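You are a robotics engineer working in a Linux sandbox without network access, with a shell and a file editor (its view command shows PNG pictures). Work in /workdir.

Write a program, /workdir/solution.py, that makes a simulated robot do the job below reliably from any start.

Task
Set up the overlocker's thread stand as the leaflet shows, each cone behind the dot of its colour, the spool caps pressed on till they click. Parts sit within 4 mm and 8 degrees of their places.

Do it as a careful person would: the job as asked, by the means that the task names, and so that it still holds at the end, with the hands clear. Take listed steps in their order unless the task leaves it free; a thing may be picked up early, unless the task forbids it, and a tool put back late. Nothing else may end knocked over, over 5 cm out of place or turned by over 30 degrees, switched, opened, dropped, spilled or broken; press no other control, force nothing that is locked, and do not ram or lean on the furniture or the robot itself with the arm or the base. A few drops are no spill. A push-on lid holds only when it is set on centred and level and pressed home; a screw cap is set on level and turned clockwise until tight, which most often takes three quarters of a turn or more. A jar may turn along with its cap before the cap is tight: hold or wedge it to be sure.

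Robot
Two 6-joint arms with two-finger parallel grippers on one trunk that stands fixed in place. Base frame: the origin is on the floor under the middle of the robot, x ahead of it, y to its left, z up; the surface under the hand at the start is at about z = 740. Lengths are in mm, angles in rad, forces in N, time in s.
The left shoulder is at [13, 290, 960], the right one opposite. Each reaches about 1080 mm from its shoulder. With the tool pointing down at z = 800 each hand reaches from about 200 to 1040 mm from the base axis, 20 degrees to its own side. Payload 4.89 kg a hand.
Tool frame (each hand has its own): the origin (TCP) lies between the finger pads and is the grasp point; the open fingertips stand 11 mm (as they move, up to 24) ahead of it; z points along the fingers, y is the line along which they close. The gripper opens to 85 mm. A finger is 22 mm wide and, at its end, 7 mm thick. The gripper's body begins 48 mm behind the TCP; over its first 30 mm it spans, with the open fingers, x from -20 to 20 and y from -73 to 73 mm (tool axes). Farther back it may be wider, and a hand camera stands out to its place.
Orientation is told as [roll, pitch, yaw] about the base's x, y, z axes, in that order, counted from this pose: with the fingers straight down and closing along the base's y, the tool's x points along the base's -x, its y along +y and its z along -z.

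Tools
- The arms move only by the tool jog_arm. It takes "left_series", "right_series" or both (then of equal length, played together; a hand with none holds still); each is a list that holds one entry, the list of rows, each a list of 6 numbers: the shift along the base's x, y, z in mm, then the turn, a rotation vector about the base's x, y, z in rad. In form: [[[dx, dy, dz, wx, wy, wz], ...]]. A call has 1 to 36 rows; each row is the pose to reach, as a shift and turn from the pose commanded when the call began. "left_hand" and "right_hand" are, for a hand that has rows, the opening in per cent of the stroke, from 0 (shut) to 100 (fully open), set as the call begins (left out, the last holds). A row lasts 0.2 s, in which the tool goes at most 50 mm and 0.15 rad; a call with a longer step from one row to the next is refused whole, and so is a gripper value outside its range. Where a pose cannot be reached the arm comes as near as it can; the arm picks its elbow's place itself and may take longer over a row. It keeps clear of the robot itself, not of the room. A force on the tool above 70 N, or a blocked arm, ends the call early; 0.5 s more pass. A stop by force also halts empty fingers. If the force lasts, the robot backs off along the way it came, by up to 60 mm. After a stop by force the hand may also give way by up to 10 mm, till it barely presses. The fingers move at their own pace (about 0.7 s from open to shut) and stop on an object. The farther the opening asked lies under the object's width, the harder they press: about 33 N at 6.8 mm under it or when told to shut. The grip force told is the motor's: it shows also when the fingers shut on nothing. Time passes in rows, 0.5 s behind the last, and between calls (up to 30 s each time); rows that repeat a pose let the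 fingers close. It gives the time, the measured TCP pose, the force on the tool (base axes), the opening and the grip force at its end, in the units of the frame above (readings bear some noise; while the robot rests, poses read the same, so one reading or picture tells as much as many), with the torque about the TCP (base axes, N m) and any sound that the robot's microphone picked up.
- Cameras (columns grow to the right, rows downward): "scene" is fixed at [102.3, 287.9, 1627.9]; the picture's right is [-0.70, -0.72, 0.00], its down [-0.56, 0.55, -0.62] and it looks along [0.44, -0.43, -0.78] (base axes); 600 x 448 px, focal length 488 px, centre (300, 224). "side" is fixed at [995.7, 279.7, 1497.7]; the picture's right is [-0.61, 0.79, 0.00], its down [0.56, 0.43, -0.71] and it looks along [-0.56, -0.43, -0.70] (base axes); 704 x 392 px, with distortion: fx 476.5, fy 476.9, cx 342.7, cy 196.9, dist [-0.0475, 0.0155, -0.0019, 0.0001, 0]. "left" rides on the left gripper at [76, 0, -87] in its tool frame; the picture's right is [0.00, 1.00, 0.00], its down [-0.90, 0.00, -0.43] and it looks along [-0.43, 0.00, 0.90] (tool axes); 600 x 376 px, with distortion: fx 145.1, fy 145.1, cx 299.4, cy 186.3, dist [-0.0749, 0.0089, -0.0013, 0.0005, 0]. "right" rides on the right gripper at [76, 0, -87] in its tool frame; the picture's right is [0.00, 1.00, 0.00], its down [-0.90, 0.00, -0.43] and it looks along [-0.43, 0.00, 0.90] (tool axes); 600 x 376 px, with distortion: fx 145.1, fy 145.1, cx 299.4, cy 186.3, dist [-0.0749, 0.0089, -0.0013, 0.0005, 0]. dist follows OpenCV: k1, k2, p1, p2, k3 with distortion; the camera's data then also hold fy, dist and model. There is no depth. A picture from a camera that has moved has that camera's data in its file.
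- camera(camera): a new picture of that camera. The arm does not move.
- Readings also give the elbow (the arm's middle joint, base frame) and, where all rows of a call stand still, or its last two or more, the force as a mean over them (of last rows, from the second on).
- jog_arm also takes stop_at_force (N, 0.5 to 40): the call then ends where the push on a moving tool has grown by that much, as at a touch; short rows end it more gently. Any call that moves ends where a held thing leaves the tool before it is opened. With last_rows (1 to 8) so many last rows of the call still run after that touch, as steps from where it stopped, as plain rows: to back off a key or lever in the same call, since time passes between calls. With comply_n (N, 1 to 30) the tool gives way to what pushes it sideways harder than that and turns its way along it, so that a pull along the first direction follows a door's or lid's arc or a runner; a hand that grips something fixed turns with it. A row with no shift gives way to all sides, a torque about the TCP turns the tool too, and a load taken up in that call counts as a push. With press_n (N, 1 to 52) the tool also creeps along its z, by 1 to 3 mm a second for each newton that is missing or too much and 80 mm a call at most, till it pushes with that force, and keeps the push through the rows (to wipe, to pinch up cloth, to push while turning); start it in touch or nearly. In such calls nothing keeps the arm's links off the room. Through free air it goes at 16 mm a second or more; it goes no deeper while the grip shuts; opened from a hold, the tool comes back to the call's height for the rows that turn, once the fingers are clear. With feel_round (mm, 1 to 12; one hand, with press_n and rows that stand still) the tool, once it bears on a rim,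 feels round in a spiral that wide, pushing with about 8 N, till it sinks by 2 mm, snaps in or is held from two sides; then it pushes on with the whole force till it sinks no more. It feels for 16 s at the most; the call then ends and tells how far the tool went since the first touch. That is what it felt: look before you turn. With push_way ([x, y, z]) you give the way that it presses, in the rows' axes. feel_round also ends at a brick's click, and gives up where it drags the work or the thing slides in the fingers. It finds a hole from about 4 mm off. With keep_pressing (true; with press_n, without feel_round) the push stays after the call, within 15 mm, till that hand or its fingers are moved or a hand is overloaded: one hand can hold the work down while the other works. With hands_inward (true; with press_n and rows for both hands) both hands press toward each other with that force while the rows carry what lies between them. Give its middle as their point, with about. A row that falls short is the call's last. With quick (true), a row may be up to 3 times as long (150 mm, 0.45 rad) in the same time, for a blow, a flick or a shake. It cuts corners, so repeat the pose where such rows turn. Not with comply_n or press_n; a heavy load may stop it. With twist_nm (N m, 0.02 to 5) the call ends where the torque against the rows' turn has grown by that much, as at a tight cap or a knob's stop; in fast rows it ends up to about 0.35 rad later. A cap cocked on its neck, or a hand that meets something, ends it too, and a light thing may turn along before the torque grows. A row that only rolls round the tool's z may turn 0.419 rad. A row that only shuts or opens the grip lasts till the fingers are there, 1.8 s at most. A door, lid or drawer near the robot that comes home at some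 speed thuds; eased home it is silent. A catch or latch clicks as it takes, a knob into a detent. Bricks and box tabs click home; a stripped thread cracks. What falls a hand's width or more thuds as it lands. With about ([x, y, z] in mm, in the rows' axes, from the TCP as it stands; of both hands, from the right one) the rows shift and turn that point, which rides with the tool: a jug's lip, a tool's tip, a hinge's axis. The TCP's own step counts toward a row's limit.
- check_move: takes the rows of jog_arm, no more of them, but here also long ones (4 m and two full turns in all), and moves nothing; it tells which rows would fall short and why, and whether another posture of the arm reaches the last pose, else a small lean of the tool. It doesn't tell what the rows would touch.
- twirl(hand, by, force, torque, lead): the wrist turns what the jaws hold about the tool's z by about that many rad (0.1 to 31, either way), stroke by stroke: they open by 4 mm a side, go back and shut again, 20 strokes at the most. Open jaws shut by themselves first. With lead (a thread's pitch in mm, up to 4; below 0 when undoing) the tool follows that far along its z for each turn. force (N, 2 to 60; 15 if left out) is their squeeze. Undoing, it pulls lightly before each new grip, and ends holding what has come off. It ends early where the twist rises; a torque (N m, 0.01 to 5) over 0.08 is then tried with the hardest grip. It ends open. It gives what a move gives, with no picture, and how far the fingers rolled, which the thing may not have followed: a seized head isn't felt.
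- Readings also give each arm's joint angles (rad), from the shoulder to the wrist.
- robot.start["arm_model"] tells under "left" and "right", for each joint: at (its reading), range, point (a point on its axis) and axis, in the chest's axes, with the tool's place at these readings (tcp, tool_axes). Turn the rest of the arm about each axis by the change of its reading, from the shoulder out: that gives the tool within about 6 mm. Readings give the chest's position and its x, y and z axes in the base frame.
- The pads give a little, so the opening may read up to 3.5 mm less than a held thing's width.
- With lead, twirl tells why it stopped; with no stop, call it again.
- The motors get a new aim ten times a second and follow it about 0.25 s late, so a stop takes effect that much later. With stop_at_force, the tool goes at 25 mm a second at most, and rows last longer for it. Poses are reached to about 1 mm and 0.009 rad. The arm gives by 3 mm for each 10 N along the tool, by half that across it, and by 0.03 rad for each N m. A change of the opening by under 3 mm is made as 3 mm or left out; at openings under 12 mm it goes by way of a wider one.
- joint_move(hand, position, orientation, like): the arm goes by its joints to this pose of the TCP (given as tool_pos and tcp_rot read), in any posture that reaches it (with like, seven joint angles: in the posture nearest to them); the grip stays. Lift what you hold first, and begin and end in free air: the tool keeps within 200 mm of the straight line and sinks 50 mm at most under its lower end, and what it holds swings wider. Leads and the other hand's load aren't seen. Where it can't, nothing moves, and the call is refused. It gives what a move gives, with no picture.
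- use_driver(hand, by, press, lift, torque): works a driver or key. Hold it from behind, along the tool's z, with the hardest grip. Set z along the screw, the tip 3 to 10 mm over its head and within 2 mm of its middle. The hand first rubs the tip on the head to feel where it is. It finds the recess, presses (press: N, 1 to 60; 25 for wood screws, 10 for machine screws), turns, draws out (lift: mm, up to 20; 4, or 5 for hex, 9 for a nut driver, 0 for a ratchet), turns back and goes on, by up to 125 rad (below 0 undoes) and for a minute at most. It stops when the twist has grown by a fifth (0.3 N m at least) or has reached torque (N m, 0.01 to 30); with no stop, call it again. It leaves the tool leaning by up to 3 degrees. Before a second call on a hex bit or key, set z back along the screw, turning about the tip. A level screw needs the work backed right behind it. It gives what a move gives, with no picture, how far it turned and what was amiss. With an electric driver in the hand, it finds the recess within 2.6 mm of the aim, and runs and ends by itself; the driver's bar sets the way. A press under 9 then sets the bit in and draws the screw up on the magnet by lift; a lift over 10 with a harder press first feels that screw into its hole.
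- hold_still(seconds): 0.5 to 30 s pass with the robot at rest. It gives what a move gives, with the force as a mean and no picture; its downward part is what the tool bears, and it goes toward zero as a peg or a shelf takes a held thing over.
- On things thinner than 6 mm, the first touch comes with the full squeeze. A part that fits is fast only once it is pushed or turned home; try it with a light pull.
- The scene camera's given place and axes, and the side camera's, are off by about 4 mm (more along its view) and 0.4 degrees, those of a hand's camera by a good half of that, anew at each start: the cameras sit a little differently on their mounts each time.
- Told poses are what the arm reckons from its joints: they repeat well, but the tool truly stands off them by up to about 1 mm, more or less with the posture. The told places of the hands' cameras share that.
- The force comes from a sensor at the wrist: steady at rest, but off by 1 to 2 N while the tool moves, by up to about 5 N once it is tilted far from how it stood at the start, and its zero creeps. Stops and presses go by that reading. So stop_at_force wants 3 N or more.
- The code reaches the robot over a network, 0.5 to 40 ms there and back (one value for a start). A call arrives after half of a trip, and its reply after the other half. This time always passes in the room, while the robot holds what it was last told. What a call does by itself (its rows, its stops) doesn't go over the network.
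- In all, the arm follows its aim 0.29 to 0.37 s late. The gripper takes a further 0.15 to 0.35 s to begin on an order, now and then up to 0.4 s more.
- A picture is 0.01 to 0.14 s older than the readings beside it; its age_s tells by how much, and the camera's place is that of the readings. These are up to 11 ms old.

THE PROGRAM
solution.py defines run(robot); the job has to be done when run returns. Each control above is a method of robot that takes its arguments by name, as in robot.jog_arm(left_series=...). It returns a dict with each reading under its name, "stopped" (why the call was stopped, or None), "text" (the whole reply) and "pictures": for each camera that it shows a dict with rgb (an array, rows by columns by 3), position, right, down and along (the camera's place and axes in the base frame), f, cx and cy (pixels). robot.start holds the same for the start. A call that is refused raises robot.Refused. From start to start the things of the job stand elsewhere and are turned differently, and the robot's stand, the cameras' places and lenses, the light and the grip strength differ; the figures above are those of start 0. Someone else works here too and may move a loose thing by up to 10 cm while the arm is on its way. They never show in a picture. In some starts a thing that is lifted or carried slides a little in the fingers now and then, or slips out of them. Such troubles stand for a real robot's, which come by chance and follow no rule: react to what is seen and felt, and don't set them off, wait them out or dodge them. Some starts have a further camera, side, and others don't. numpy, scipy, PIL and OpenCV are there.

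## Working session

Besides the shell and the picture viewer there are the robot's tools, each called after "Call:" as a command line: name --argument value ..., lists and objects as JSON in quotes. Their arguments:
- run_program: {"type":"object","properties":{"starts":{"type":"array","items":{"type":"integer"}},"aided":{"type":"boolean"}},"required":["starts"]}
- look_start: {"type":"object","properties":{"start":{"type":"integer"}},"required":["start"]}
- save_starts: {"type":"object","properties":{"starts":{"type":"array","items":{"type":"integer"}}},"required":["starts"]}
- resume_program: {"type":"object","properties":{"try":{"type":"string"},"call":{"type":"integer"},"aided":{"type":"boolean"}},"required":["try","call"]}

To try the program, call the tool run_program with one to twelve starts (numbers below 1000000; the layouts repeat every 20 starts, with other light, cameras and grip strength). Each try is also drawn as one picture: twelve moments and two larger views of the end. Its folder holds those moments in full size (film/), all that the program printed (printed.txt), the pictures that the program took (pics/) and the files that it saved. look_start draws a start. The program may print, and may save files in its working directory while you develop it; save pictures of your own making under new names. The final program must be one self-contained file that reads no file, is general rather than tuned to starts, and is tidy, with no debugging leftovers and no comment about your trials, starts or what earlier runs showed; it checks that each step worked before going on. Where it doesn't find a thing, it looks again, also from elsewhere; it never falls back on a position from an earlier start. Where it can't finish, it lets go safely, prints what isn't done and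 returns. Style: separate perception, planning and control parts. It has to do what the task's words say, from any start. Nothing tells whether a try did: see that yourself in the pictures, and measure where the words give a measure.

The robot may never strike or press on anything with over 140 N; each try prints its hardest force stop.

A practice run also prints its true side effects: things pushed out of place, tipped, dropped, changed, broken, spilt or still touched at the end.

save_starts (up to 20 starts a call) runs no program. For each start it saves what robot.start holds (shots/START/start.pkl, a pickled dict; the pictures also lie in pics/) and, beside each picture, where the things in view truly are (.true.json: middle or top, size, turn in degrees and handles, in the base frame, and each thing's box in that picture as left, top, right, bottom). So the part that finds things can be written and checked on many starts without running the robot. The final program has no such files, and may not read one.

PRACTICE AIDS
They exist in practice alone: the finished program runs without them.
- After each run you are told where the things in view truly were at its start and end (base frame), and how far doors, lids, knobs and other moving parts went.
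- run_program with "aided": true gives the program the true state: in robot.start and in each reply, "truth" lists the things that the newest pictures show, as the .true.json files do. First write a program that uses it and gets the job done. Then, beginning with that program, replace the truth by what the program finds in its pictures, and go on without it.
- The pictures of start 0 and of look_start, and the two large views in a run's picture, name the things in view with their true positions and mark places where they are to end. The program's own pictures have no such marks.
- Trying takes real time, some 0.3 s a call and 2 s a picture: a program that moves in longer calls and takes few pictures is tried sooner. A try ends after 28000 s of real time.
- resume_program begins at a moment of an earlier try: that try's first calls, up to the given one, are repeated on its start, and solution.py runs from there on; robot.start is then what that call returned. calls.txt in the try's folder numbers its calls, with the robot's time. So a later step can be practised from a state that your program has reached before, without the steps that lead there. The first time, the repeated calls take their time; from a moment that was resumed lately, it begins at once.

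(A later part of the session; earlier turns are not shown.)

```bash
cd /workdir && cat src/c_scene.py
```

```text
TABLE_LEVEL = 740
SURE, PLAUSIBLE = 0.5, 0.36                 # ratings
LEVEL = (4, 4, 0.7, 0.002, 0.002, 0.05)     # the spread of a thing that stands on a known level
FREE = (5, 5, 4, 0.15, 0.15, 0.1)           # and of one that may lean or lie


def all_round(count):
    return np.arange(count) * 2 * np.pi / count


def best_distinct(candidates, polish, count, threshold):
    """Polishes the leading candidates and keeps the best that are different things."""
    leading = []
    for candidate in candidates:
        if len(leading) < 2 * count + 6 and not any(
                candidate.distance(other) < 8 and angle_between(candidate.pose.axis, other.pose.axis) < 0.3
                for other in leading):
            leading.append(candidate)
    kept = []
    for thing in sorted(map(polish, leading), key=lambda thing: -thing.score):
        if thing.score > threshold and not any(thing.overlaps(other) for other in kept):
            kept.append(thing)
    return kept[:count]


def find_base(views, middle, reach):
    shape = base_shape()
    stances = [resting(shape, 0, yaw, TABLE_LEVEL + MAT_THICKNESS) for yaw in all_round(120)]
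    candidates = search(shape, views, stances, middle, reach, step=4)
    found = best_distinct(candidates, lambda base: refine(base, views, (5, 5, 5, 0.002, 0.002, 0.05)), 1, SURE)
    return found[0] if found else None


def find_pushed(thing, views, riders):
    """The pose of a base or rack that was pushed along with the things on it, or None."""
    def polish(candidate):
        motion = candidate.pose * thing.pose.inverse()
        return refine(candidate, views, LEVEL, [Thing(rider.shape, motion * rider.pose) for rider in riders])

    stances = [resting(thing.shape, 0, thing.pose.yaw + swing, thing.pose.p[2])
               for swing in np.arange(-0.8, 0.8, 0.05)]
    found = best_distinct(search(thing.shape, views, stances, thing.pose.p[:2], 160, step=4), polish, 1, SURE)
    return found[0].pose if found else None


def read_dots(base, views):
    """The colours of the base's dots, in the order of its slots."""
    dots = base.pose.apply([ring(3, BASE_HEIGHT, 8)[0] + [DOT_X, y, 0] for y in SLOTS])
    votes = {colour: sum(sample(view.maps[colour] * view.clear, view.project(dots)).sum(1) for view in views)
             for colour in COLOURS}
    return max(itertools.permutations(COLOURS),
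               key=lambda order: sum(votes[colour][slot] for slot, colour in enumerate(order)))


class Scene:
    """What is known to be on the table."""

    def __init__(self, base):
        self.base = base
        self.level = base.pose.p[2]         # the top of the mat
        self.home = base.pose.p.copy()
        self.leaflet_x = self.home[0] + 130  # the leaflet leans back from no nearer than this
        self.rack = None
        self.loose = []
        self.fitted = []                    # (shape, pose on the base)
        self.phantoms = []                  # matches that turned out to be nothing
        self.mat = None                     # a polygon within the mat

    def stand(self, pose=None):
        """The base and the parts fitted on it."""
        pose = pose or self.base.pose
        return [Thing(self.base.shape, pose), *[Thing(shape, pose * seat) for shape, seat in self.fitted]]

    def things(self, but=None):
        return [thing for thing in (*self.stand(), self.rack, *self.loose) if thing not in (None, but)]

    def levels(self):
        return self.level, self.level - MAT_THICKNESS, self.level + BASE_HEIGHT

    def settle(self, thing, views, others, seats=()):
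        """Measures a loose thing; it is taken to stand on a known level unless it clearly does not."""
        if thing.shape in (SPINDLE, MAST) and thing.pose.axis[2] > 0.99:
            return refine(thing.righted(thing.pose.p[2]), views, LEVEL, others)
        free = refine(thing, views, FREE, others)
        foot = free.centre[2] - free.shape.middle[2]
        level = min([*self.levels(), *[seat.p[2] for seat in seats]], key=lambda z: abs(z - foot))
        if angle_between(free.pose.axis, Z) > 0.35:
            return free
        standing = refine(free.righted(level), views, LEVEL, others, reaches=(3, 2, 1.5))
        return standing if standing.score > free.score - 0.04 else free

    def take_stock(self, views):
        """Finds the rack and the parts that stand about."""
        middle, reach = self.home[:2] - [60, 0], (240, 620)

        def standing(shape, count, yaws=(0,), levels=(self.level,), step=3.0):
            others = self.things()
            stances = [resting(shape, 0, yaw, level) for yaw in yaws for level in levels]
            candidates = search(shape, views, stances, middle, reach, others, step)
            return best_distinct(candidates, lambda thing: self.settle(thing, views, others), count, 0.42)

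        for shape in CONES.values():
            self.loose += standing(shape, 1)
        self.loose += standing(GUIDE, 1, all_round(120))
        for self.rack in standing(RACK, 1, all_round(90)[:45], step=4):
            self.leaflet_x = self.rack.pose.p[0] + 80
            self.loose += self.rods_in_rack(views)
        for shape in (HOLDER, CAP):
            self.loose += standing(shape, 4, levels=self.levels()[:2])
        flat = [thing.pose.p[:2] for thing in self.things()
                if abs(thing.pose.p[2] - self.level) < 3 and thing.shape is not HOLDER]
        self.mat = cv2.convexHull(np.float32([*flat, *self.base.skin()[:, :2]]))

    def rods_in_rack(self, views):
        others = self.things()
        pairs = [[refine(Thing(shape, hole), views, (1, 1, 0.7, 0.002, 0.002, 0.01), others, reaches=(2, 1.5))
                  for shape in (SPINDLE, MAST)] for hole in self.rack_holes()]
        tallest = max(pairs, key=lambda pair: pair[1].score - pair[0].score)
        return [pair[1] if pair is tallest else pair[0] for pair in pairs]

    def rack_holes(self):
        return [self.rack.pose * Pose((0, y, 0)) for y in RACK_HOLES] if self.rack else []

    def postures(self, shape):
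        """The ways in which a part may have come to rest, over the origin."""
        angles = [(0, yaw) for yaw in all_round(1 if shape.round else 120)]
        for angle in shape.handling.rests:
            angles += [(angle, yaw) for yaw in all_round(1 if angle == np.pi else int(24 + shape.radius))]
        stances = [resting(shape, angle, yaw, level) for angle, yaw in angles for level in self.levels()]
        if shape in (SPINDLE, MAST):
            stances += [resting(shape, np.pi / 2 + slope, yaw, self.level)
                        for slope in (-0.6, -0.4, -0.2, 0.2, 0.4, 0.6) for yaw in all_round(72)]
        return stances

    def perches(self, shape, seats):
        """Poses in the seats, in the rack and on top of the stand's spindles."""
        if shape in (SPINDLE, MAST):
            return [*seats, *self.rack_holes()]
        tops = [thing.pose.apply(thing.shape.height * Z) for thing in self.stand()[1:]
                if thing.shape in (SPINDLE, MAST)]
        return [*seats, *[seat.shifted(height * Z) for seat in seats for height in (12, 24)],
                *[Pose(top - depth * Z, self.base.pose.R) for top in tops for depth in (0, 7)]]

    def find_strays(self, shape, views, middle, reach, seats):
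        """The best matches for a part that may stand, lie, lean or sit in any of the seats."""
        others = self.things()
        views = [view.without(others) for view in views]
        found = [thing for thing in search(shape, views, self.postures(shape), middle, reach, others, count=200)
                 if self.home[0] - 235 < thing.centre[0] < self.leaflet_x + 40]
        found += [refine(Thing(shape, perch), views, (1, 1, 3, 0.05, 0.05, 0.02), others)
                  for perch in self.perches(shape, seats)]
        found.sort(key=lambda thing: -thing.score)
        found = best_distinct(found, lambda thing: self.settle(thing, views, others, seats), 4, 0.27)
        for thing in found:
            thing.score -= 0.15 * (sum(map(thing.overlaps, self.phantoms)) + self.floats(thing))
        return sorted((thing for thing in found if not any(map(thing.overlaps, self.loose))),
                      key=lambda thing: -thing.score)

    def examine(self, part, views, seats):
        """The part in the posture that close views from several sides agree on best."""
        others = self.things(but=part)
        views = [view.without(others) for view in views]
        shape, pivot = part.shape, part.shape.middle
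        if shape in (SPINDLE, MAST, GUIDE):
            rotations = [part.pose.R, part.pose.R @ turn(np.pi * (Z if shape is GUIDE else X))]
        else:
            rotations = [part.pose.R] + [turn(yaw * Z) @ turn(angle * Y) for angle in (0, 0.4, *shape.handling.rests)
                                         for yaw in all_round(12 if 0 < angle < np.pi else 1)]
        fits = [refine(Thing(shape, Pose(part.centre - rotation @ pivot, rotation)), views, FREE, others,
                       reaches=(5, 3, 2)) for rotation in rotations]
        return self.settle(max(fits, key=lambda thing: thing.score), views, others, seats)

    def floats(self, thing):
        """Whether nothing bears the thing, or its upper end."""
        skin = thing.skin()[::3]
        if any(thing.distance(other) < thing.shape.radius + other.shape.radius
               and any(other.shape.encloses(other.pose.local(skin - drop * Z)).any() for drop in (0, 4))
               for other in self.things()):
            return False
        angle = angle_between(thing.pose.axis, Z)
        rests = (0, *thing.shape.handling.rests)
        return skin[:, 2].min() > self.level + 4 or min(abs(angle - rest) for rest in rests) > 0.25

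    def follow_base(self, views, load=None):
        """Measures the base anew; tells whether it was found about where it was."""
        others = [*self.things()[1:], *filter(None, [load])]
        base = refine(self.base, views, (2, 2, 0.3, 0.001, 0.001, 0.01), others)
        if base.score < SURE or base.distance(self.base) > 4:
            return False
        self.base = base
        return True

    def find_pushed_base(self, views):
        pose = find_pushed(self.base, views, self.stand()[1:])
        self.base.pose = pose or self.base.pose
        return pose is not None

    def find_pushed_rack(self, views):
        rods = [thing for thing in self.loose
                if any(np.linalg.norm(thing.pose.p - hole.p) < 6 for hole in self.rack_holes())]
        pose = self.rack and find_pushed(self.rack, views, rods)
        if pose:
            motion = pose * self.rack.pose.inverse()
            for thing in (self.rack, *rods):
                thing.pose = motion * thing.pose


def measure_load(view, load, others):
    """The held part as the picture shows it; it may have slid down since it was picked."""
    slides = np.arange(-2, 22.0)
    scores = rate(load, [view], others, -slides[:, None] * Z) - 0.005 * np.abs(slides)
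    slid = Thing(load.shape, load.pose.shifted(-slides[scores.argmax()] * Z))
    closing = view.tool.R[:, 1]
    across = unit(np.cross(closing, Z))
    pitch = 0.005 if angle_between(view.tool.axis, -Z) < 0.5 else 0.03
    fitted = refine(slid, [view], (0.4, 0.15, 1.5, 0.002, pitch, 0.002), others,
                    np.c_[across, closing, np.cross(across, closing)], view.tool.apply(12 * Z), (3, 2, 1.5))
    return fitted if fitted.score > 0.3 else load
```

```bash
cd /workdir && sed -n 345,368p src/a_geometry.py; sed -n 1,62p src/b_view.py
```

```text
    """The fingers, their links and the palm, in the tool frame."""
    tip, half = fingertip_depth(gap), gap / 2
    blocks = [((-20, -40, -50), (20, 40, -85))]
    for side in (-1, 1):
        blocks += [((-11, side * half, tip), (11, side * (half + 7.5), tip - 8)),
                   ((-11, side * half, tip - 7), (11, side * (half + 14), tip - 40)),
                   ((-20, side * (half - 1), tip - 38), (20, side * (half + 20), -80)),
                   ((-14, side * (half + 10), tip - 40), (14, side * (half + 36), tip - 60)),
                   ((-20, side * 20, -48), (20, side * (0.3 * gap + 55), -85))]
    return [Block(low, high) for low, high in blocks]


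@functools.lru_cache(maxsize=None)
def hand_skin(gap):
    """Points all over the hand, its camera and its wrist, in the tool frame."""
    behind = [Block((-38, -40, -80), (38, 40, -170)), Block((52, -23, -74), (106, 23, -122)),
              Block((-58, -58, -170), (58, 58, -290))]
    return np.r_[Shape("fingers", hand_blocks(gap), step=7).skin, Shape("wrist", behind, step=12).skin]


def resting(shape, angle, yaw, level):
    """The shape tipped over by the angle and lying on that level, its middle over the origin."""
    rotation = turn(yaw * Z) @ turn(angle * Y)
    return Pose(np.r_[-(rotation @ shape.middle)[:2], level - (shape.skin @ rotation[2]).min()], rotation)


# ======================================================================================
# Perception
# ======================================================================================

# Ranges of brightness, log(red / green) and log(blue / green) once the picture's white is 1.
MATERIALS = {
    "blue": ((0.1, 1.2), (-0.5, 0.08), (0.13, 1.0)),
    "red": ((0.1, 1.2), (0.29, 1.5), (-0.2, 0.12)),
    "green": ((0.1, 1.2), (-0.8, -0.08), (-0.7, -0.08)),
    "yellow": ((0.15, 1.3), (0.03, 0.42), (-1.6, -0.28)),
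    "dark": ((0.0, 0.42), (-0.1, 0.1), (-0.1, 0.1)),
    "grey": ((0.2, 0.8), (-0.14, 0.05), (-0.01, 0.14)),
    "metal": ((0.2, 1.3), (-0.1, 0.11), (-0.1, 0.1)),
    "pale": ((0.3, 2.0), (-0.15, 0.13), (-0.2, 0.15)),
    "white": ((0.5, 2.0), (-0.08, 0.1), (-0.1, 0.08)),
}


@dataclass(eq=False)
class Thing:
    shape: Shape
    pose: Pose
    score: float = 0.0

    @property
    def centre(self):
        return self.pose.apply(self.shape.middle)

    def skin(self):
        return self.pose.apply(self.shape.skin)

    def bulk(self):
        """Points on the thing and in its hollow."""
        return self.pose.apply(self.shape.bulk)

    def righted(self, level):
        """The thing stood upright on that level, under its top."""
        top = self.pose.apply(self.shape.height * Z if self.shape.height > 80 else self.shape.middle)
        return Thing(self.shape, Pose([*top[:2], level], turn_between(self.pose.axis, Z) @ self.pose.R))

    def distance(self, other):
        return float(np.linalg.norm(self.centre - other.centre))

    def overlaps(self, other):
        """Whether a good part of one lies within the other, which two real things cannot do."""
        if self.distance(other) > self.shape.radius + other.shape.radius:
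            return False
        return any(a.shape.encloses(a.pose.local(b.pose.apply(b.shape.skin[::7]))).mean() > 0.25
                   for a, b in ((self, other), (other, self)))


def white_of(rgb):
    """The colour of white things: the less reddish half of the picture's bright pixels."""
    pixels = rgb[::4, ::4].reshape(-1, 3) + 1
    pixels = pixels[pixels.max(1) <= max(250, np.percentile(pixels.max(1), 50))]
    pixels = pixels[pixels.sum(1) >= np.percentile(pixels.sum(1), 65)]
    warmth = pixels[:, 0] / pixels[:, 2]
    return np.median(pixels[warmth <= np.median(warmth)], axis=0)
```

```bash
cd /workdir && cat src/d_plan.py src/e_control.py
```

```text
# ======================================================================================
# Planning
# ======================================================================================

MAX_TILT = 1.1      # of the tool from straight down
HOVER = 20          # between a part and the top of what it goes on or in


class Terrain:
    """The height of whatever stands on the table, as seen from above."""
    CELL = 2.0

    def __init__(self, scene, things, floor):
        self.corner = scene.home[:2] - [600, 900]
        self.floor, self.scene = floor, scene
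        self.tops = np.zeros((550, 900), np.float32)
        for thing in things:
            points = thing.bulk()
            np.maximum.at(self.tops, self._cells(points), points[:, 2])
        self.widened = functools.lru_cache(maxsize=None)(self._widened)

    def _cells(self, points):
        cells = np.round((points[:, :2] - self.corner) / self.CELL).astype(int)
        return tuple(np.clip(cells, 0, np.array(self.tops.shape) - 1).T)

    def _widened(self, margin):
        size = 2 * round(margin / self.CELL) + 1
        return cv2.dilate(self.tops, cv2.getStructuringElement(cv2.MORPH_ELLIPSE, (size, size)))

    def depth(self, points, margin):
        """How far the points must rise to pass over everything within the margin round them."""
        return float((np.maximum(self.widened(margin)[self._cells(points)], self.floor) - points[:, 2]).max())

    def depth_in_leaflet(self, points):
        """The same for the space where the leaflet may stand."""
        behind = points[:, 0] - self.scene.leaflet_x
        near = (behind > 0) & (np.abs(points[:, 1] - self.scene.home[1]) < 400)
        tops = self.scene.level + np.minimum(3.5 * behind[near], 265)
        return float((tops - points[near, 2]).max(initial=-1000))

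    def clearing(self, points, margin):
        return max(self.depth(points, margin), self.depth_in_leaflet(points))


class Workspace:
    """Rules of thumb for where one arm moves with ease."""

    def __init__(self, root, side):
        self.root, self.side = np.array(root, float), side

    def bearing(self, pose):
        return float(np.arctan2(pose.p[1] - self.root[1], pose.p[0] - self.root[0]))

    def swing_and_yaw(self, pose):
        """The tool's lean and its yaw, the yaw counted so that the wrist never winds up."""
        swing = turn_between(-Z, pose.axis)
        yaw = Pose(R=swing.T @ pose.R @ DOWN).yaw
        return Pose().turn_to(Pose(R=swing)), self.bearing(pose) + wrap(yaw - self.bearing(pose))

    def strain(self, pose):
        """Zero where the arm is at ease, over 1 where it is stretched, cramped or wound too far."""
        wrist = pose.p - 242 * pose.axis - self.root
        outward = unit(wrist * [1, 1, 0])
        radius = wrist @ outward
        link = unit(np.cross(np.cross(Z, outward), -pose.axis))
        reach = np.linalg.norm(np.sqrt(max(radius ** 2 - 134 ** 2, 0)) * outward + wrist[2] * Z - 100 * link)
        wound = abs(self.swing_and_yaw(pose)[1] - self.bearing(pose))
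        return max(0, (reach - 780) / 35, (320 - radius) / 70, (wound - 2.3) / 0.4)

    def between(self, start, end, step=25, turn_step=0.12):
        """Poses from the start to the end, both included, in even steps."""
        (swing0, yaw0), (swing1, yaw1) = self.swing_and_yaw(start), self.swing_and_yaw(end)
        turning = np.linalg.norm(swing1 - swing0) + abs(yaw1 - yaw0)
        count = int(max(np.linalg.norm(end.p - start.p) / step, turning / turn_step)) + 1
        return [Pose(start.p + share * (end.p - start.p),
                     turn(swing0 + share * (swing1 - swing0)) @ turn((yaw0 + share * (yaw1 - yaw0)) * Z) @ DOWN)
                for share in np.linspace(0, 1, count + 1)]

    def route(self, start, end, body, terrain, laden):
        """A path that clears the terrain with the body's points; with a load, no higher than needed."""
        straight = self.between(start, end, 8, 0.045)
        gone = np.array([np.linalg.norm((pose.p - start.p)[:2]) for pose in straight])
        best = None
        for bow in (0, -45, 45, -90) if laden and gone[-1] > 150 else (0,):
            bows = bow * np.minimum(1, np.minimum(gone, gone[-1] - gone) / 90)
            poses = [pose.shifted(aside * X) for pose, aside in zip(straight, bows)]
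            need = [pose.p[2] + 10 + terrain.clearing(pose.apply(body), 9) for pose in poses]
            need = maximum_filter1d(need, 9)    # the arm cuts corners
            need = np.minimum(np.maximum.accumulate(need), np.maximum.accumulate(need[::-1])[::-1])
            heights = np.maximum(need, min(start.p[2], end.p[2]) if laden else [pose.p[2] for pose in poses])
            poses = [pose.at_height(z) for pose, z in zip(poses, heights)]
            cost = (heights.mean() + 0.2 * abs(bow) + 100 * max(map(self.strain, poses[::3]))
                    + max(0, terrain.scene.home[0] - 160 - min(pose.p[0] for pose in poses)))
            if best is None or cost < best[0]:
                best = cost, poses
        poses = best[1]
        return [poses[0], *poses[:-1:2 if laden else 3], poses[-1], poses[-1], end]

    def viewpoints(self, point, offset, yaw, tilt, terrain, gap):
        """Tool poses that have the point at that offset from the camera, nearest to the wish first."""
        options = []
        for swerve, lean in itertools.product(wrap(all_round(12)), (0, -0.3, 0.3)):
            rotation = turn((yaw + swerve) * Z) @ turn(-(tilt + lean) * Y) @ DOWN
            pose = Pose(point - rotation @ (CAMERA + offset), rotation)
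            lift = max(0, 12 + terrain.clearing(pose.apply(hand_skin(gap)), 10))
            pose = pose.shifted(lift * Z)
            if self.strain(pose) < 1:
                options.append((abs(swerve) + 3 * abs(lean) + lift / 60 + 2 * self.strain(pose), pose))
        return [pose for _, pose in sorted(options, key=lambda option: option[0])]


@dataclass(eq=False)
class Grip:
    """A way to hold a part: the tool's pose in the part's frame, but for a spin about its axis."""
    pose: Pose
    lean: float
    width: float
    opening: float
    from_above: bool


def grips_for(shape, angle):
    """The grips that may suit a part whose axis is at that angle from upright."""
    rules = shape.handling
    for lean, side in itertools.product(np.pi / 16 * np.arange(-15, 17), rules.sides):
        rotation, spin = turn(-lean * Y) @ DOWN, Pose(R=turn(side * Z))
        way, sin, cos = rotation[:, 2], np.sin(lean), np.cos(lean)
        if abs(lean) < MAX_TILT:
            beyond = 12 * abs(sin)
            if angle > 1:
                beyond = min(beyond, rules.width / 2 - 1.2 - 11 * cos)
            tips = np.array([np.sign(lean) * beyond, 0, rules.lowest + 11 * abs(sin)])
            yield Grip(spin * Pose(tips - fingertip_depth(rules.width) * way, rotation), lean,
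                       rules.width, rules.width + rules.spare, True)
        elif rules.rests:
            tips = rules.waist * Z + min(6, rules.girth / 2 - 1.2) * way
            yield Grip(spin * Pose(tips - fingertip_depth(rules.girth) * way, rotation), lean,
                       rules.girth, rules.girth + 20, False)


@dataclass
class Plan:
    """Where a part is picked and where it is let go, as tool poses in the part's frame."""
    grip: Grip
    pick: Pose
    place: Pose
    spot: Pose = None   # where it is set down on the mat, if it cannot go to its seat at once


class Planner:
    """Chooses grips that the arm reaches and that keep the hand clear of everything."""

    def __init__(self, scene, workspace, reaches):
        self.scene, self.workspace, self.reaches = scene, workspace, reaches

    def holds(self, shape, pose, grip, terrain, rise):
        """The ways to hold the part in that pose with that grip, the best first."""
        options = []
        wish = -self.workspace.side * np.pi / 2 + wrap(2 * self.scene.base.pose.yaw) / 2
        for spin in all_round(shape.handling.symmetry):
            hold = Pose(R=turn(spin * Z)) * grip.pose
            tool = pose * hold
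            tilt, roll = angle_between(tool.axis, -Z), abs(tool.R[2, 1])
            if tilt > MAX_TILT or roll > 0.45:
                continue
            strain = max(self.workspace.strain(tool), self.workspace.strain(tool.shifted(rise * Z)))
            skin = tool.apply(np.r_[hand_skin(grip.width), hand_skin(grip.opening)])
            if strain < 1 and terrain.depth(skin, 2) < 0:
                crowding = sum(terrain.depth(skin, margin) > 0 for margin in (4, 8, 14))
                swerve = abs(wrap(self.workspace.swing_and_yaw(tool)[1] - wish))
                options.append((2 * tilt + 6 * roll + crowding + 2 * strain + swerve
                                + max(0, terrain.depth_in_leaflet(skin)) / 15, hold))
        return [hold for _, hold in sorted(options, key=lambda option: option[0])]

    def reachable(self, pose, holds, rise):
        return next((hold for hold in holds[:4] if self.reaches(pose * hold, rise)), None)

    def plan(self, part, goal, rise):
        """A plan that takes the part to its seat, else one that lays it better, else None."""
        shape, angle = part.shape, angle_between(part.pose.axis, Z)
        others = self.scene.things(but=part)
        around, elsewhere = self.terrain_round(part, others), Terrain(self.scene, others, self.scene.level)

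        @functools.lru_cache(maxsize=None)
        def pick(grip):
            return self.reachable(part.pose, self.holds(shape, part.pose, grip, around, 60), 60)

        def by_tilt(end):
            def worst(grip):
                return max(abs(angle - abs(grip.lean)) * (angle > 0.5), abs(end - abs(grip.lean)))
            return sorted((grip for grip in grips if worst(grip) < MAX_TILT), key=worst)

        grips = list(grips_for(shape, angle))
        at_once = angle < 0.1 or not shape.handling.rights    # a leaning part may swing in the jaws
        for grip in by_tilt(0) if at_once else ():
            holds = self.holds(shape, goal, grip, elsewhere, rise) if grip.from_above else []
            place = holds and pick(grip) and self.reachable(goal, holds, rise)
            if place:
                return Plan(grip, pick(grip), place)
        lying = sorted(rest for rest in shape.handling.rests if 1 < rest < min(3, angle + 0.7))
        for end in (*shape.handling.rights, *lying):
            for grip in by_tilt(end):
                landing = pick(grip) and self.landing(shape, grip, end, part.centre, elsewhere)
                if landing:
                    return Plan(grip, pick(grip), *landing)
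        return None

    def terrain_round(self, part, others):
        """What a part rests on is no higher than its underside, however that was measured."""
        underside = part.skin()[:, 2].min()
        terrain = Terrain(self.scene, others, min(self.scene.level, underside))
        terrain.tops[np.abs(terrain.tops - underside) < 3] = underside
        return terrain

    def landing(self, shape, grip, angle, near, terrain):
        """A hold and a pose in which the part can be set down on a free piece of the mat, or None."""
        middle = np.r_[self.scene.home[:2], self.scene.level]
        grid = [middle + [x, y, 0] for x in range(-200, 101, 20) for y in range(-400, 401, 20)]
        spots = [spot for spot in grid if cv2.pointPolygonTest(self.scene.mat, tuple(spot[:2]), True) > -5]

        def crowding(spot):
            return sum(terrain.depth(spot[None] + Z, margin) > 0 for margin in (30, 40, 56, 76))

        spots.sort(key=lambda spot: 150 * crowding(spot) + np.linalg.norm(spot - near)
                   + 300 * self.workspace.strain(Pose(spot + 60 * Z, DOWN)))
        next_grips = [other for other in grips_for(shape, angle) if 0.7 < abs(other.lean) < MAX_TILT]
        for spot, yaw in itertools.product(spots[:6], np.pi + all_round(8)):
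            pose = resting(shape, angle, yaw if shape is not GUIDE else 0, spot[2]).shifted(spot * [1, 1, 0])
            if terrain.depth(pose.apply(shape.skin) + Z, 10) > 0:
                continue
            if angle > 1 and not any(self.holds(shape, pose, other, terrain, 60) for other in next_grips):
                continue
            hold = self.reachable(pose, self.holds(shape, pose, grip, terrain, 60), 60)
            if hold:
                return hold, pose
        return None


# ======================================================================================
# Control
# ======================================================================================

class Mishap(Exception):
    """Something did not go as planned."""


class OutOfReach(Mishap):
    """The arm cannot get there."""


class Dropped(Mishap):
    """The part has left the fingers."""


class Arm:
    """One arm with its gripper and camera."""

    def __init__(self, robot, name):
        self.robot, self.name = robot, name
        self.side = 1 if name == "left" else -1
        root = np.add(robot.start["arm_model"][name]["point"][0], robot.start["chest position"])
        self.workspace = Workspace(root, self.side)
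        self.mount = Pose()
        self.load = None    # the held part, with its pose in the tool frame
        self.width = 0      # of the held part
        self.snapped = False
        self._note(robot.start)

    def _note(self, reply):
        self.snapped |= "snap" in reply.get("text", "")
        if self.name + "_tool_pos" in reply:
            rotation = Rotation.from_euler("xyz", reply[self.name + "_tcp_rot"]).as_matrix()
            self.pose = Pose(reply[self.name + "_tool_pos"], rotation @ DOWN)
            self.gap = float(reply[self.name + "_finger_gap"])
        if self.load and (self.gap < self.width - 4 or "left the tool" in (reply.get("stopped") or "")):
            name, self.load = self.load.shape.name, None
            raise Dropped(f"the {name} slipped out of the {self.name} hand")

    def _series(self, poses):
        rows = [[*map(float, pose.p - self.pose.p), *map(float, self.pose.turn_to(pose))] for pose in poses]
        return {self.name + "_series": [rows]}

    def _jog(self, poses, opening=None, **options):
        if opening is not None:
            options[self.name + "_hand"] = float(np.clip(opening / 0.85, 0, 100))
        try:
            reply = self.robot.jog_arm(**self._series(poses), **options)
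        except self.robot.Refused as refusal:
            raise Mishap(f"a move was refused: {refusal}") from refusal
        self._note(reply)
        return reply["stopped"]

    def held(self):
        """The held part as it stands in the room."""
        return self.load and Thing(self.load.shape, self.pose * self.load.pose)

    def body(self, opening=None):
        """Points on the hand and on its load, in the tool frame."""
        skins = [hand_skin(round(gap)) for gap in (self.gap, opening) if gap is not None]
        return np.concatenate(skins + ([self.load.bulk()] if self.load else []))

    def look(self):
        reply = self.robot.camera(camera=self.name)
        self._note(reply)
        return View(reply["pictures"][self.name], self.pose, self.gap, self.mount)

    def pause(self, seconds):
        self._note(self.robot.hold_still(seconds=seconds))

    def reaches(self, pose, rise=0):
        """Whether the arm gets to the pose, to that much above it and a little to either side."""
        aside = 6 * unit((pose.p - self.workspace.root) * [1, 1, 0])
        above = pose.shifted(rise * Z)
        poses = self.workspace.between(self.pose, above, 300, 0.8)[1:]
        first = len(poses)
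        poses += [above.shifted(aside), above.shifted(-aside), pose.shifted(-aside), pose.shifted(aside)]
        text = self.robot.check_move(**self._series(poses))["text"]
        return all(int(row) < first for row in re.findall(r"\d+", text.split("(")[0])) and "no clear" not in text

    def move(self, path, opening=None, step=30):
        """Goes through the poses in free air."""
        rows = []
        for start, end in zip([self.pose, *path], path):
            count = max(np.linalg.norm(end.p - start.p) / step, np.linalg.norm(start.turn_to(end)) / 0.14)
            rows += [start.toward(end, share) for share in np.linspace(0, 1, int(count) + 2)[1:]]
        rows.append(path[-1])
        for first in range(0, len(rows), 36):
            batch = rows[first:first + 36]
            stopped = self._jog(batch, opening)
            if stopped:
                raise Mishap(f"the {self.name} arm was stopped: {stopped}")
        if np.linalg.norm(self.pose.p - path[-1].p) > 4:
            self._jog([self.pose.toward(path[-1], share) for share in (0.3, 0.6, 1, 1)])
        if np.linalg.norm(self.pose.p - path[-1].p) > 8:
            raise Mishap(f"the {self.name} arm fell short")

    def rise(self, height, step=30):
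        self.move([self.pose.shifted(height * Z)], step=step)

    def aim(self, pose, point=np.zeros(3), tolerance=0.5):
        """Brings a point of the tool frame exactly to where it is in that pose.

        The joints ignore very short moves, so each correction takes a run-up.
        """
        run_up = 8 * turn(self.workspace.bearing(pose) * Z) @ [0.6, 0.8, 0.4]
        for _ in range(3):
            miss = pose.apply(point) - self.pose.apply(point)
            if np.linalg.norm(miss[:2]) < tolerance and abs(miss[2]) < 3:
                return
            self.move([pose.shifted(run_up), pose.shifted(run_up), pose])

    def lower(self, distance, force, step=5.0):
        """Goes straight down till the push has grown by the force; tells whether it did."""
        depths = np.linspace(0, distance, min(36, int(distance / step) + 1) + 1)[1:]
        return self._jog([self.pose.shifted(-depth * Z) for depth in depths], stop_at_force=force) is not None

    def open(self, opening):
        self.load = None
        self._jog([self.pose], opening)

    def shut(self):
        self._jog([self.pose], 0)
        return self.gap
```

```bash
cd /workdir && cat src/f_job.py
```

```text
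# ======================================================================================
# Job
# ======================================================================================

ATTEMPTS = 9        # at one step
OVER_CONES, OVER_ALL = 66, 155  # heights above the mat
TOUCH = 6           # the force that counts as a touch
# Where a part is tried, across and along the jaws, if it does not go in where it is aimed.
TAPS = ([(0, 0)],
        [(0, 0), (1.6, 0), (-1.6, 0), (0.8, 1.4), (-0.8, -1.4), (-0.8, 1.4), (0.8, -1.4)],
        [(3.2, 0), (-3.2, 0), (2.4, 1.4), (-2.4, -1.4), (2.4, -1.4), (-2.4, 1.4), (0, 2.8), (0, -2.8)],
        [(0, 0), (4.8, 0), (-4.8, 0), (4, 1.4), (-4, -1.4), (4, -1.4), (-4, 1.4), (6.4, 0), (-6.4, 0)])


@dataclass(eq=False)
class Step:
    """One part's way onto the stand."""
    shape: Shape
    seat: Pose              # on the base
    entry: float            # how far it slides in or on
    needs: "Step" = None    # what it goes on
    done: bool = False

    def __str__(self):
        return f"{self.shape.name} at {self.seat.p[1]:+.0f} mm along the base"


def steps_for(base, dots):
    """The leaflet's steps; each row is filled from the end that is far from its parts."""
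    foot = BASE_HEIGHT - HOLE_DEPTH
    top = foot + SPINDLE.height
    layers = [([SPINDLE] * 4, foot, HOLE_DEPTH, 1), ([HOLDER] * 4, BASE_HEIGHT, top - BASE_HEIGHT, -1),
              ([CONES[dot] for dot in dots], BASE_HEIGHT + 4, top - BASE_HEIGHT - 4, 1),
              ([CAP] * 4, top - 14, 14, -1)]
    steps, below = [], [None] * 4
    for shapes, height, entry, side in layers:
        below = [Step(shape, Pose((SPINDLE_X, y, height)), entry, needs)
                 for shape, y, needs in zip(shapes, SLOTS, below)]
        steps += sorted(below, key=lambda step: side * (base.pose * step.seat).p[1])
    mast = Step(MAST, Pose((MAST_X, 0, foot)), HOLE_DEPTH)
    return [*steps, mast, Step(GUIDE, Pose((MAST_X, 0, foot + MAST.height - 16)), 16, mast)]


class Job:
    def __init__(self, robot):
        self.left, self.right = Arm(robot, "left"), Arm(robot, "right")
        self.arm = None     # the one at work; the other is parked
        self.scene = None
        self.steps = []
        self.lost_at = None  # where a part went missing that has not been found again

    # ---- Getting about ----

    def travel(self, pose, opening=None, floor=OVER_ALL):
        """Goes to the pose; the empty hand passes over the floor's height, a load only over what is there."""
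        arm, scene = self.arm, self.scene
        if arm.load:
            floor = 0 if len(scene.loose) + len(scene.fitted) + 1 >= len(self.steps) else OVER_CONES
        terrain = Terrain(scene, scene.things(), scene.level + floor)
        arm.move(arm.workspace.route(arm.pose, pose, arm.body(opening), terrain, bool(arm.load)), opening)

    def look_at(self, point, distance, yaw=None, tilt=0, opening=None, aside=0, floor=OVER_ALL):
        arm, scene = self.arm, self.scene
        yaw = -arm.side * np.pi / 2 if yaw is None else yaw
        hanging = max(0, arm.load.skin()[:, 2].max() - 20) if arm.load else 0
        terrain = Terrain(scene, scene.things(), scene.level + floor + hanging)
        poses = arm.workspace.viewpoints(np.array(point), distance * Z - aside * X, yaw, tilt, terrain,
                                         round(opening or arm.gap))
        pose = next((pose for pose in poses[:8] if arm.reaches(pose)), None)
        if pose is None:
            raise OutOfReach("no viewpoint is in reach")
        self.travel(pose, opening)
        return arm.look()

    def park(self):
        if self.arm:
            x, y, z = self.scene.home
            self.travel(Pose((np.clip(x - 50, 420, 550), y + 430 * self.arm.side, z + 300), DOWN))
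            self.arm = None

    def use(self, arm):
        if arm is not self.arm:
            self.park()
            self.arm = arm

    def other(self, arm):
        return self.left if arm is self.right else self.right

    def arm_for(self, point):
        aside = point[1] - self.scene.base.pose.p[1]
        if self.arm and abs(aside) < 60 and point[0] > 380:
            return self.arm
        return self.left if (aside > -60 if point[0] > 380 else point[1] > 0) else self.right

    # ---- Getting to know the table ----

    def look_for_base(self):
        views = []
        for x, y in ((520, 0), (740, 0), (380, 0), (620, 200), (620, -200)):
            for arm in (self.left, self.right) if y >= 0 else (self.right, self.left):
                lookout = Pose((x, y + 280 * arm.side, TABLE_LEVEL + 320), DOWN)
                arm.move([arm.pose.at_height(lookout.p[2]), lookout], 85)
                views.append(arm.look())
            base = find_base(views[-2:], (x + 40, y), (320, 400))
            if base:
                return base
        raise Mishap("the base was not found")

    def survey(self, arm):
        """Pictures of that arm's side of the table."""
        self.use(arm)
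        x, y, z = self.scene.home
        return [self.look_at((x + ahead, y + aside * arm.side, z), 300, 0, opening=85)
                for ahead, aside in ((-120, 340), (20, 280), (-110, 120))]

    def calibrate_camera(self, arm):
        """Finds how the camera really sits, from views of the base from several sides."""
        self.use(arm)
        across = -arm.side * np.pi / 2
        for _ in range(3):
            top = self.scene.base.pose.apply(BASE_HEIGHT * Z)
            views = [self.look_at(top, distance, yaw, tilt, floor=OVER_CONES) for distance, yaw, tilt in (
                (270, -across, 0), (240, 0, 0.5), (240, across, 0.5), (190, across, 0))]
            base, mount = calibrate(self.scene.base, views)
            if base.score > 0.65:
                self.scene.base, arm.mount = base, mount
                return views
            self.relocate_base()
        raise Mishap(f"the {arm.name} camera could not be calibrated")

    def relocate_base(self):
        for ahead in (0, -80, 60):
            view = self.look_at(self.scene.base.pose.p + ahead * X, 300, 0)
            if self.scene.find_pushed_base([view]):
                return
        raise Mishap("the base was not found again")

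    def get_to_know_table(self):
        scene = self.scene = Scene(self.look_for_base())
        self.use(self.left)
        views = {arm: self.survey(arm) for arm in (self.right, self.left)}
        scene.take_stock(views[self.right] + views[self.left])
        for arm in (self.right, self.left):
            base_views = self.calibrate_camera(arm)
            for view in views[arm]:
                view.camera = view.told * arm.mount
        dots = read_dots(scene.base, base_views)
        scene.base.shape, scene.level = base_shape(dots), scene.base.pose.p[2]
        scene.rack, scene.loose = None, []
        scene.take_stock(views[self.right] + views[self.left])
        self.steps = steps_for(scene.base, dots)

    def open_seats(self, shape):
        """The seats that a part of that shape could have fallen into."""
        def alike(other):
            return other is shape or (other in CONES.values() and shape in CONES.values())
        return [self.scene.base.pose * step.seat for step in self.steps
                if alike(step.shape) and not step.done and (not step.needs or step.needs.done)]

    def sweeps(self, near):
        """Pictures of the table round that point, then of both its sides, each with the area they show."""
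        x, y, z = self.scene.home
        near = np.array([np.clip(near[0], x - 200, x + 110), near[1], z])
        first = self.arm_for(near)
        self.use(first)
        yield [self.look_at(near + shift, 250, 0, opening=85) for shift in (
            (20, 70 * first.side, 0), (40, -70 * first.side, 0), (-80, 0, 0))], near[:2], (170, 220)
        for arm in (first, self.other(first)):
            yield self.survey(arm), (x - 20, y + 310 * arm.side), (300, 370)

    def hunt(self, shape, near):
        """Yields matches for a part that has gone missing near the point, the likeliest first."""
        scene, doubtful = self.scene, []
        for views, middle, reach in self.sweeps(near):
            if not scene.follow_base(views):
                scene.find_pushed_base(views)
            if shape in (SPINDLE, MAST):
                scene.find_pushed_rack(views)
            found = scene.find_strays(shape, views, middle, reach, self.open_seats(shape))
            yield from (part for part in found[:2] if part.score > PLAUSIBLE)
            doubtful += [part for part in found if part.score <= PLAUSIBLE]
        yield from sorted(doubtful, key=lambda part: -part.score)[:3]

    # ---- Picking ----

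    def locate(self, step):
        """A part for the step and a close view of it; a missing part is sought first."""
        scene = self.scene
        parts = [thing for thing in scene.loose if thing.shape is step.shape]
        if parts and self.lost_at is None:
            part = max(parts, key=lambda part: part.distance(scene.base) + 1000 * (part.pose.axis[2] < 0.8))
            view = self.close_in(part, self.arm_for(part.centre))
            if view:
                return part, view
            scene.loose.remove(part)
            self.lost_at = part.centre
        near = scene.base.pose.p if self.lost_at is None else self.lost_at
        self.lost_at = None
        for match in self.hunt(step.shape, near):
            part, view = self.examine(match)
            if view:
                scene.loose.append(part)
                return part, view
            scene.phantoms.append(match)
        raise Mishap(f"no {step.shape.name} was found")

    def examine(self, match):
        """Looks at a match from several sides; gives the part and the last view if it is real."""
        scene = self.scene
        self.use(self.arm_for(match.centre))
        scene.loose.append(match)
        try:
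            views = [self.look_at(match.centre, 170, yaw * self.arm.side, tilt, 60, floor=OVER_CONES)
                     for yaw, tilt in ((0, 0.6), (-np.pi / 2, 0.6), (-np.pi / 2, 0))]
            part = scene.examine(match, views, self.open_seats(match.shape))
        except OutOfReach:
            return match, None
        finally:
            scene.loose.remove(match)
        return part, views[-1] if part.score > PLAUSIBLE + 0.1 * scene.floats(part) else None

    def is_seated(self, part, step):
        seat = self.scene.base.pose * step.seat
        turned = 0 if part.shape is not GUIDE else abs(wrap(part.pose.yaw - seat.yaw))
        return (np.linalg.norm(part.pose.p - seat.p) < 3.5
                and max(turned, angle_between(part.pose.axis, Z)) < 0.1)

    def measure(self, part, views, slack):
        """Updates the part's pose from the views, unless the newest shows that it has gone."""
        others = self.scene.things(but=part)
        seen = refine(part, views[-1:], (slack, slack, 0.7, 0.02, 0.02, 0.05), others)
        if seen.score < 0.25 or seen.distance(part) > 2 * slack:
            return False
        settled = self.scene.settle(seen, views, others, self.open_seats(part.shape))
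        part.pose, part.score = settled.pose, settled.score
        return part.score > PLAUSIBLE

    def close_in(self, part, arm):
        """A view of the part from close above, or None if it is not there."""
        self.use(arm)
        rules, tall = part.shape.handling, part.shape.height * abs(part.pose.axis[2])
        view = self.look_at(part.centre, 150 + tall / 2, opening=rules.width + rules.spare,
                            aside=40 * (part.shape is MAST), floor=OVER_CONES)
        return view if self.measure(part, [view], 4) else None

    def pick(self, part, plan, view):
        arm, grip = self.arm, plan.grip
        tips = (part.pose * plan.pick).apply(fingertip_depth(grip.opening) * Z)
        reach = part.skin()[:, 2].max() if part.shape is not GUIDE else part.centre[2] + 10
        hover = max(40, reach - tips[2] + 20)
        self.travel((part.pose * plan.pick).shifted(hover * Z), grip.opening, floor=0)
        views = [view, arm.look()]
        if not self.measure(part, views, 1.5):
            raise Mishap(f"the {part.shape.name} has moved")
        target = part.pose * plan.pick
        arm.aim(target.shifted(hover * Z), tolerance=0.7)
        if arm.lower(arm.pose.p[2] - target.p[2], TOUCH):
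            if arm.pose.p[2] > target.p[2] + 4:
                raise Mishap(f"the fingers met something over the {part.shape.name}")
            arm.rise(2)
        if not self.measure(part, [*views, arm.look()], 1.5):
            raise Mishap(f"the {part.shape.name} has moved")
        before = arm.pose.inverse() * part.pose
        if not -3.5 < arm.shut() - grip.width < 2:
            raise Mishap(f"the jaws shut to {arm.gap:.0f} mm on the {part.shape.name}")
        self.scene.loose.remove(part)
        arm.load, arm.width = Thing(part.shape, squared(before, plan.pick.inverse())), arm.gap
        arm.rise(self.way_out(part), step=12)

    def way_out(self, part):
        """How far straight up the part must go to be free of whatever it stands in or on."""
        terrain = Terrain(self.scene, self.scene.things(), self.scene.level)
        return max(0, terrain.depth(part.bulk(), 2)) + 15

    # ---- Placing ----

    def hover_over(self, step, plan, picked):
        """Carries the load over its seat and measures both; gives the part's pose when seated."""
        arm, scene = self.arm, self.scene
        for _ in range(4):
            spin = plan.place * plan.pick.inverse()
            tool = scene.base.pose * step.seat * spin * arm.load.pose.inverse()
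            self.travel(tool.shifted((step.entry + HOVER) * Z))
            view = arm.look()
            seen = measure_load(view, Thing(step.shape, arm.pose * picked), scene.things())
            arm.load.pose = arm.pose.inverse() * seen.pose
            if scene.follow_base([view], seen):
                return scene.base.pose * step.seat * spin
            self.relocate_base()
        raise Mishap("the base does not stay put")

    def insert(self, step, plan):
        """Lowers the load into its seat, feeling round for it if need be."""
        arm, picked = self.arm, self.arm.load.pose
        for taps in TAPS:
            seated = self.hover_over(step, plan, picked)
            tool = seated * arm.load.pose.inverse()
            along = unit(tool.R[:, 1] * [1, 1, 0])
            for a, b in taps:
                offset = a * np.cross(along, Z) + b * along
                arm.aim(tool.shifted(offset + (step.entry + 8) * Z), arm.load.pose.p)
                if self.slide_home(step, seated.p[2]):
                    return
                arm.rise(seated.p[2] + step.entry + 8 - arm.held().pose.p[2])
        raise Mishap(f"the {step.shape.name} does not go into its seat")

    def slide_home(self, step, level):
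        """Lowers the load, and presses a cap; tells whether it went in or on."""
        arm = self.arm

        def short():
            return arm.held().pose.p[2] - level

        arm.lower(short() + 10, TOUCH)
        if short() > step.entry - 7:
            return False
        if step.shape is CAP:
            for force in (25, 35):
                if not arm.snapped:
                    arm.lower(force * 0.7, force, step=1)
            return arm.snapped
        if short() > 4:
            arm.lower(short() + 6, 2 * TOUCH, step=3)
        return True

    def let_go(self, opening, top):
        """Opens the jaws and lifts them over that height."""
        arm = self.arm
        arm.open(opening)
        arm.rise(max(20, top + 45 - arm.pose.p[2]))

    def set_down(self, hold, spot, opening):
        arm = self.arm
        self.travel((spot * hold).shifted(25 * Z))
        arm.lower(35, TOUCH / 2, step=3)
        part = arm.held()
        self.scene.loose.append(part)
        self.let_go(opening, part.skin()[:, 2].max())

    def check_seated(self, step):
        """Whether the part shows in its seat, from where the hand is or from another side."""
        scene = self.scene
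        for yaw in (None, 0):
            seat = scene.base.pose * step.seat
            view = self.arm.look() if yaw is None else self.look_at(seat.p + 60 * Z, 200, yaw, floor=OVER_CONES)
            part = refine(Thing(step.shape, seat), [view], (1, 1, 1.5, 0.01, 0.01, 0.02), scene.things())
            if part.score > PLAUSIBLE and self.is_seated(part, step):
                return True
        return False

    # ---- The steps ----

    def plan_for(self, step, part):
        planner = Planner(self.scene, self.arm.workspace, self.arm.reaches)
        part.pose = facing_down(part, self.scene.base.pose)
        return planner.plan(part, self.scene.base.pose * step.seat, step.entry + HOVER + 10)

    def attempt(self, step):
        """Takes a part to its seat, or at least into a better pose."""
        scene = self.scene
        part, view = self.locate(step)
        if self.is_seated(part, step) and step.shape is not CAP:
            scene.loose.remove(part)
            return True
        plan = self.plan_for(step, part)
        if plan is None:
            view = self.close_in(part, self.other(self.arm))
            plan = view and self.plan_for(step, part)
        if plan is None:
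            scene.loose.remove(part)
            scene.phantoms.append(part)
            self.lost_at = part.centre
            raise Mishap(f"no grip suits the {part.shape.name}")
        arm = self.arm
        self.pick(part, plan, view)
        if plan.spot:
            self.set_down(plan.place, plan.spot, plan.grip.opening)
            return False
        arm.snapped = False
        try:
            self.insert(step, plan)
        except Dropped:
            if not (arm.snapped and step.shape is CAP):
                raise
        except Mishap:
            self.put_aside(plan)
            raise
        seat = scene.base.pose * step.seat
        self.let_go(plan.grip.opening, seat.p[2] + max(step.shape.height, step.entry))
        if self.check_seated(step):
            return True
        self.lost_at = seat.p
        raise Mishap(f"the {step.shape.name} does not show in its seat")

    def put_aside(self, plan):
        arm, scene = self.arm, self.scene
        planner = Planner(scene, arm.workspace, arm.reaches)
        shape = arm.load.shape
        arm.rise(self.way_out(arm.held()))
        terrain = Terrain(scene, scene.things(), scene.level)
        for angle in (*shape.handling.rests[:1], 0) if not shape.handling.rights else (0,):
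            landing = planner.landing(shape, plan.grip, angle, arm.pose.p, terrain)
            if landing:
                self.set_down(*landing, plan.grip.opening)
                return

    def free_hand(self):
        """Lowers what the hand still holds till it touches, lets go and lifts the hand."""
        arm = self.arm
        if arm is None:
            return
        if arm.load:
            arm.lower(170, TOUCH)
        arm.open(min(85, arm.gap + 22) if arm.gap > 5 else 45)
        arm.rise(max(10, self.scene.level + 150 - arm.pose.p[2]))

    def carry_out(self, step):
        self.lost_at = None
        for _ in range(ATTEMPTS):
            try:
                if self.attempt(step):
                    step.done = True
                    self.scene.fitted.append((step.shape, step.seat))
                    return
            except Mishap as mishap:
                print(f"{step}: {mishap}")
                if isinstance(mishap, Dropped) or (self.arm and self.arm.load):
                    self.lost_at = self.arm.pose.p
                with contextlib.suppress(Mishap):
                    self.free_hand()

    def run(self):
        try:
            self.get_to_know_table()
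        except Mishap as mishap:
            print(f"Not done: the whole stand, because {mishap}")
            return
        for step in self.steps:
            if step.needs is None or step.needs.done:
                self.carry_out(step)
        with contextlib.suppress(Mishap):
            self.park()
        for step in self.steps:
            if not step.done:
                print(f"Not done: {step}")


def facing_down(part, base):
    """The part's pose, a round one spun so that its x points downward or, upright, as the base's."""
    if not part.shape.round:
        return part.pose
    axis = part.pose.axis
    wish = base.R[:, 0] if abs(axis[2]) > 0.995 else -Z
    x = unit(wish - (wish @ axis) * axis)
    return Pose(part.pose.p, np.c_[x, np.cross(axis, x), axis])


def squared(measured, planned):
    """A part's pose in the tool frame once the pads have centred and aligned it."""
    pads = 12 * Z
    error = measured * planned.inverse()
    pitch = turn(Pose().turn_to(error) * Y)
    return Pose((error.apply(pads) - pitch @ pads) * [1, 0, 1], pitch) * planned


def run(robot):
    Job(robot).run()
```

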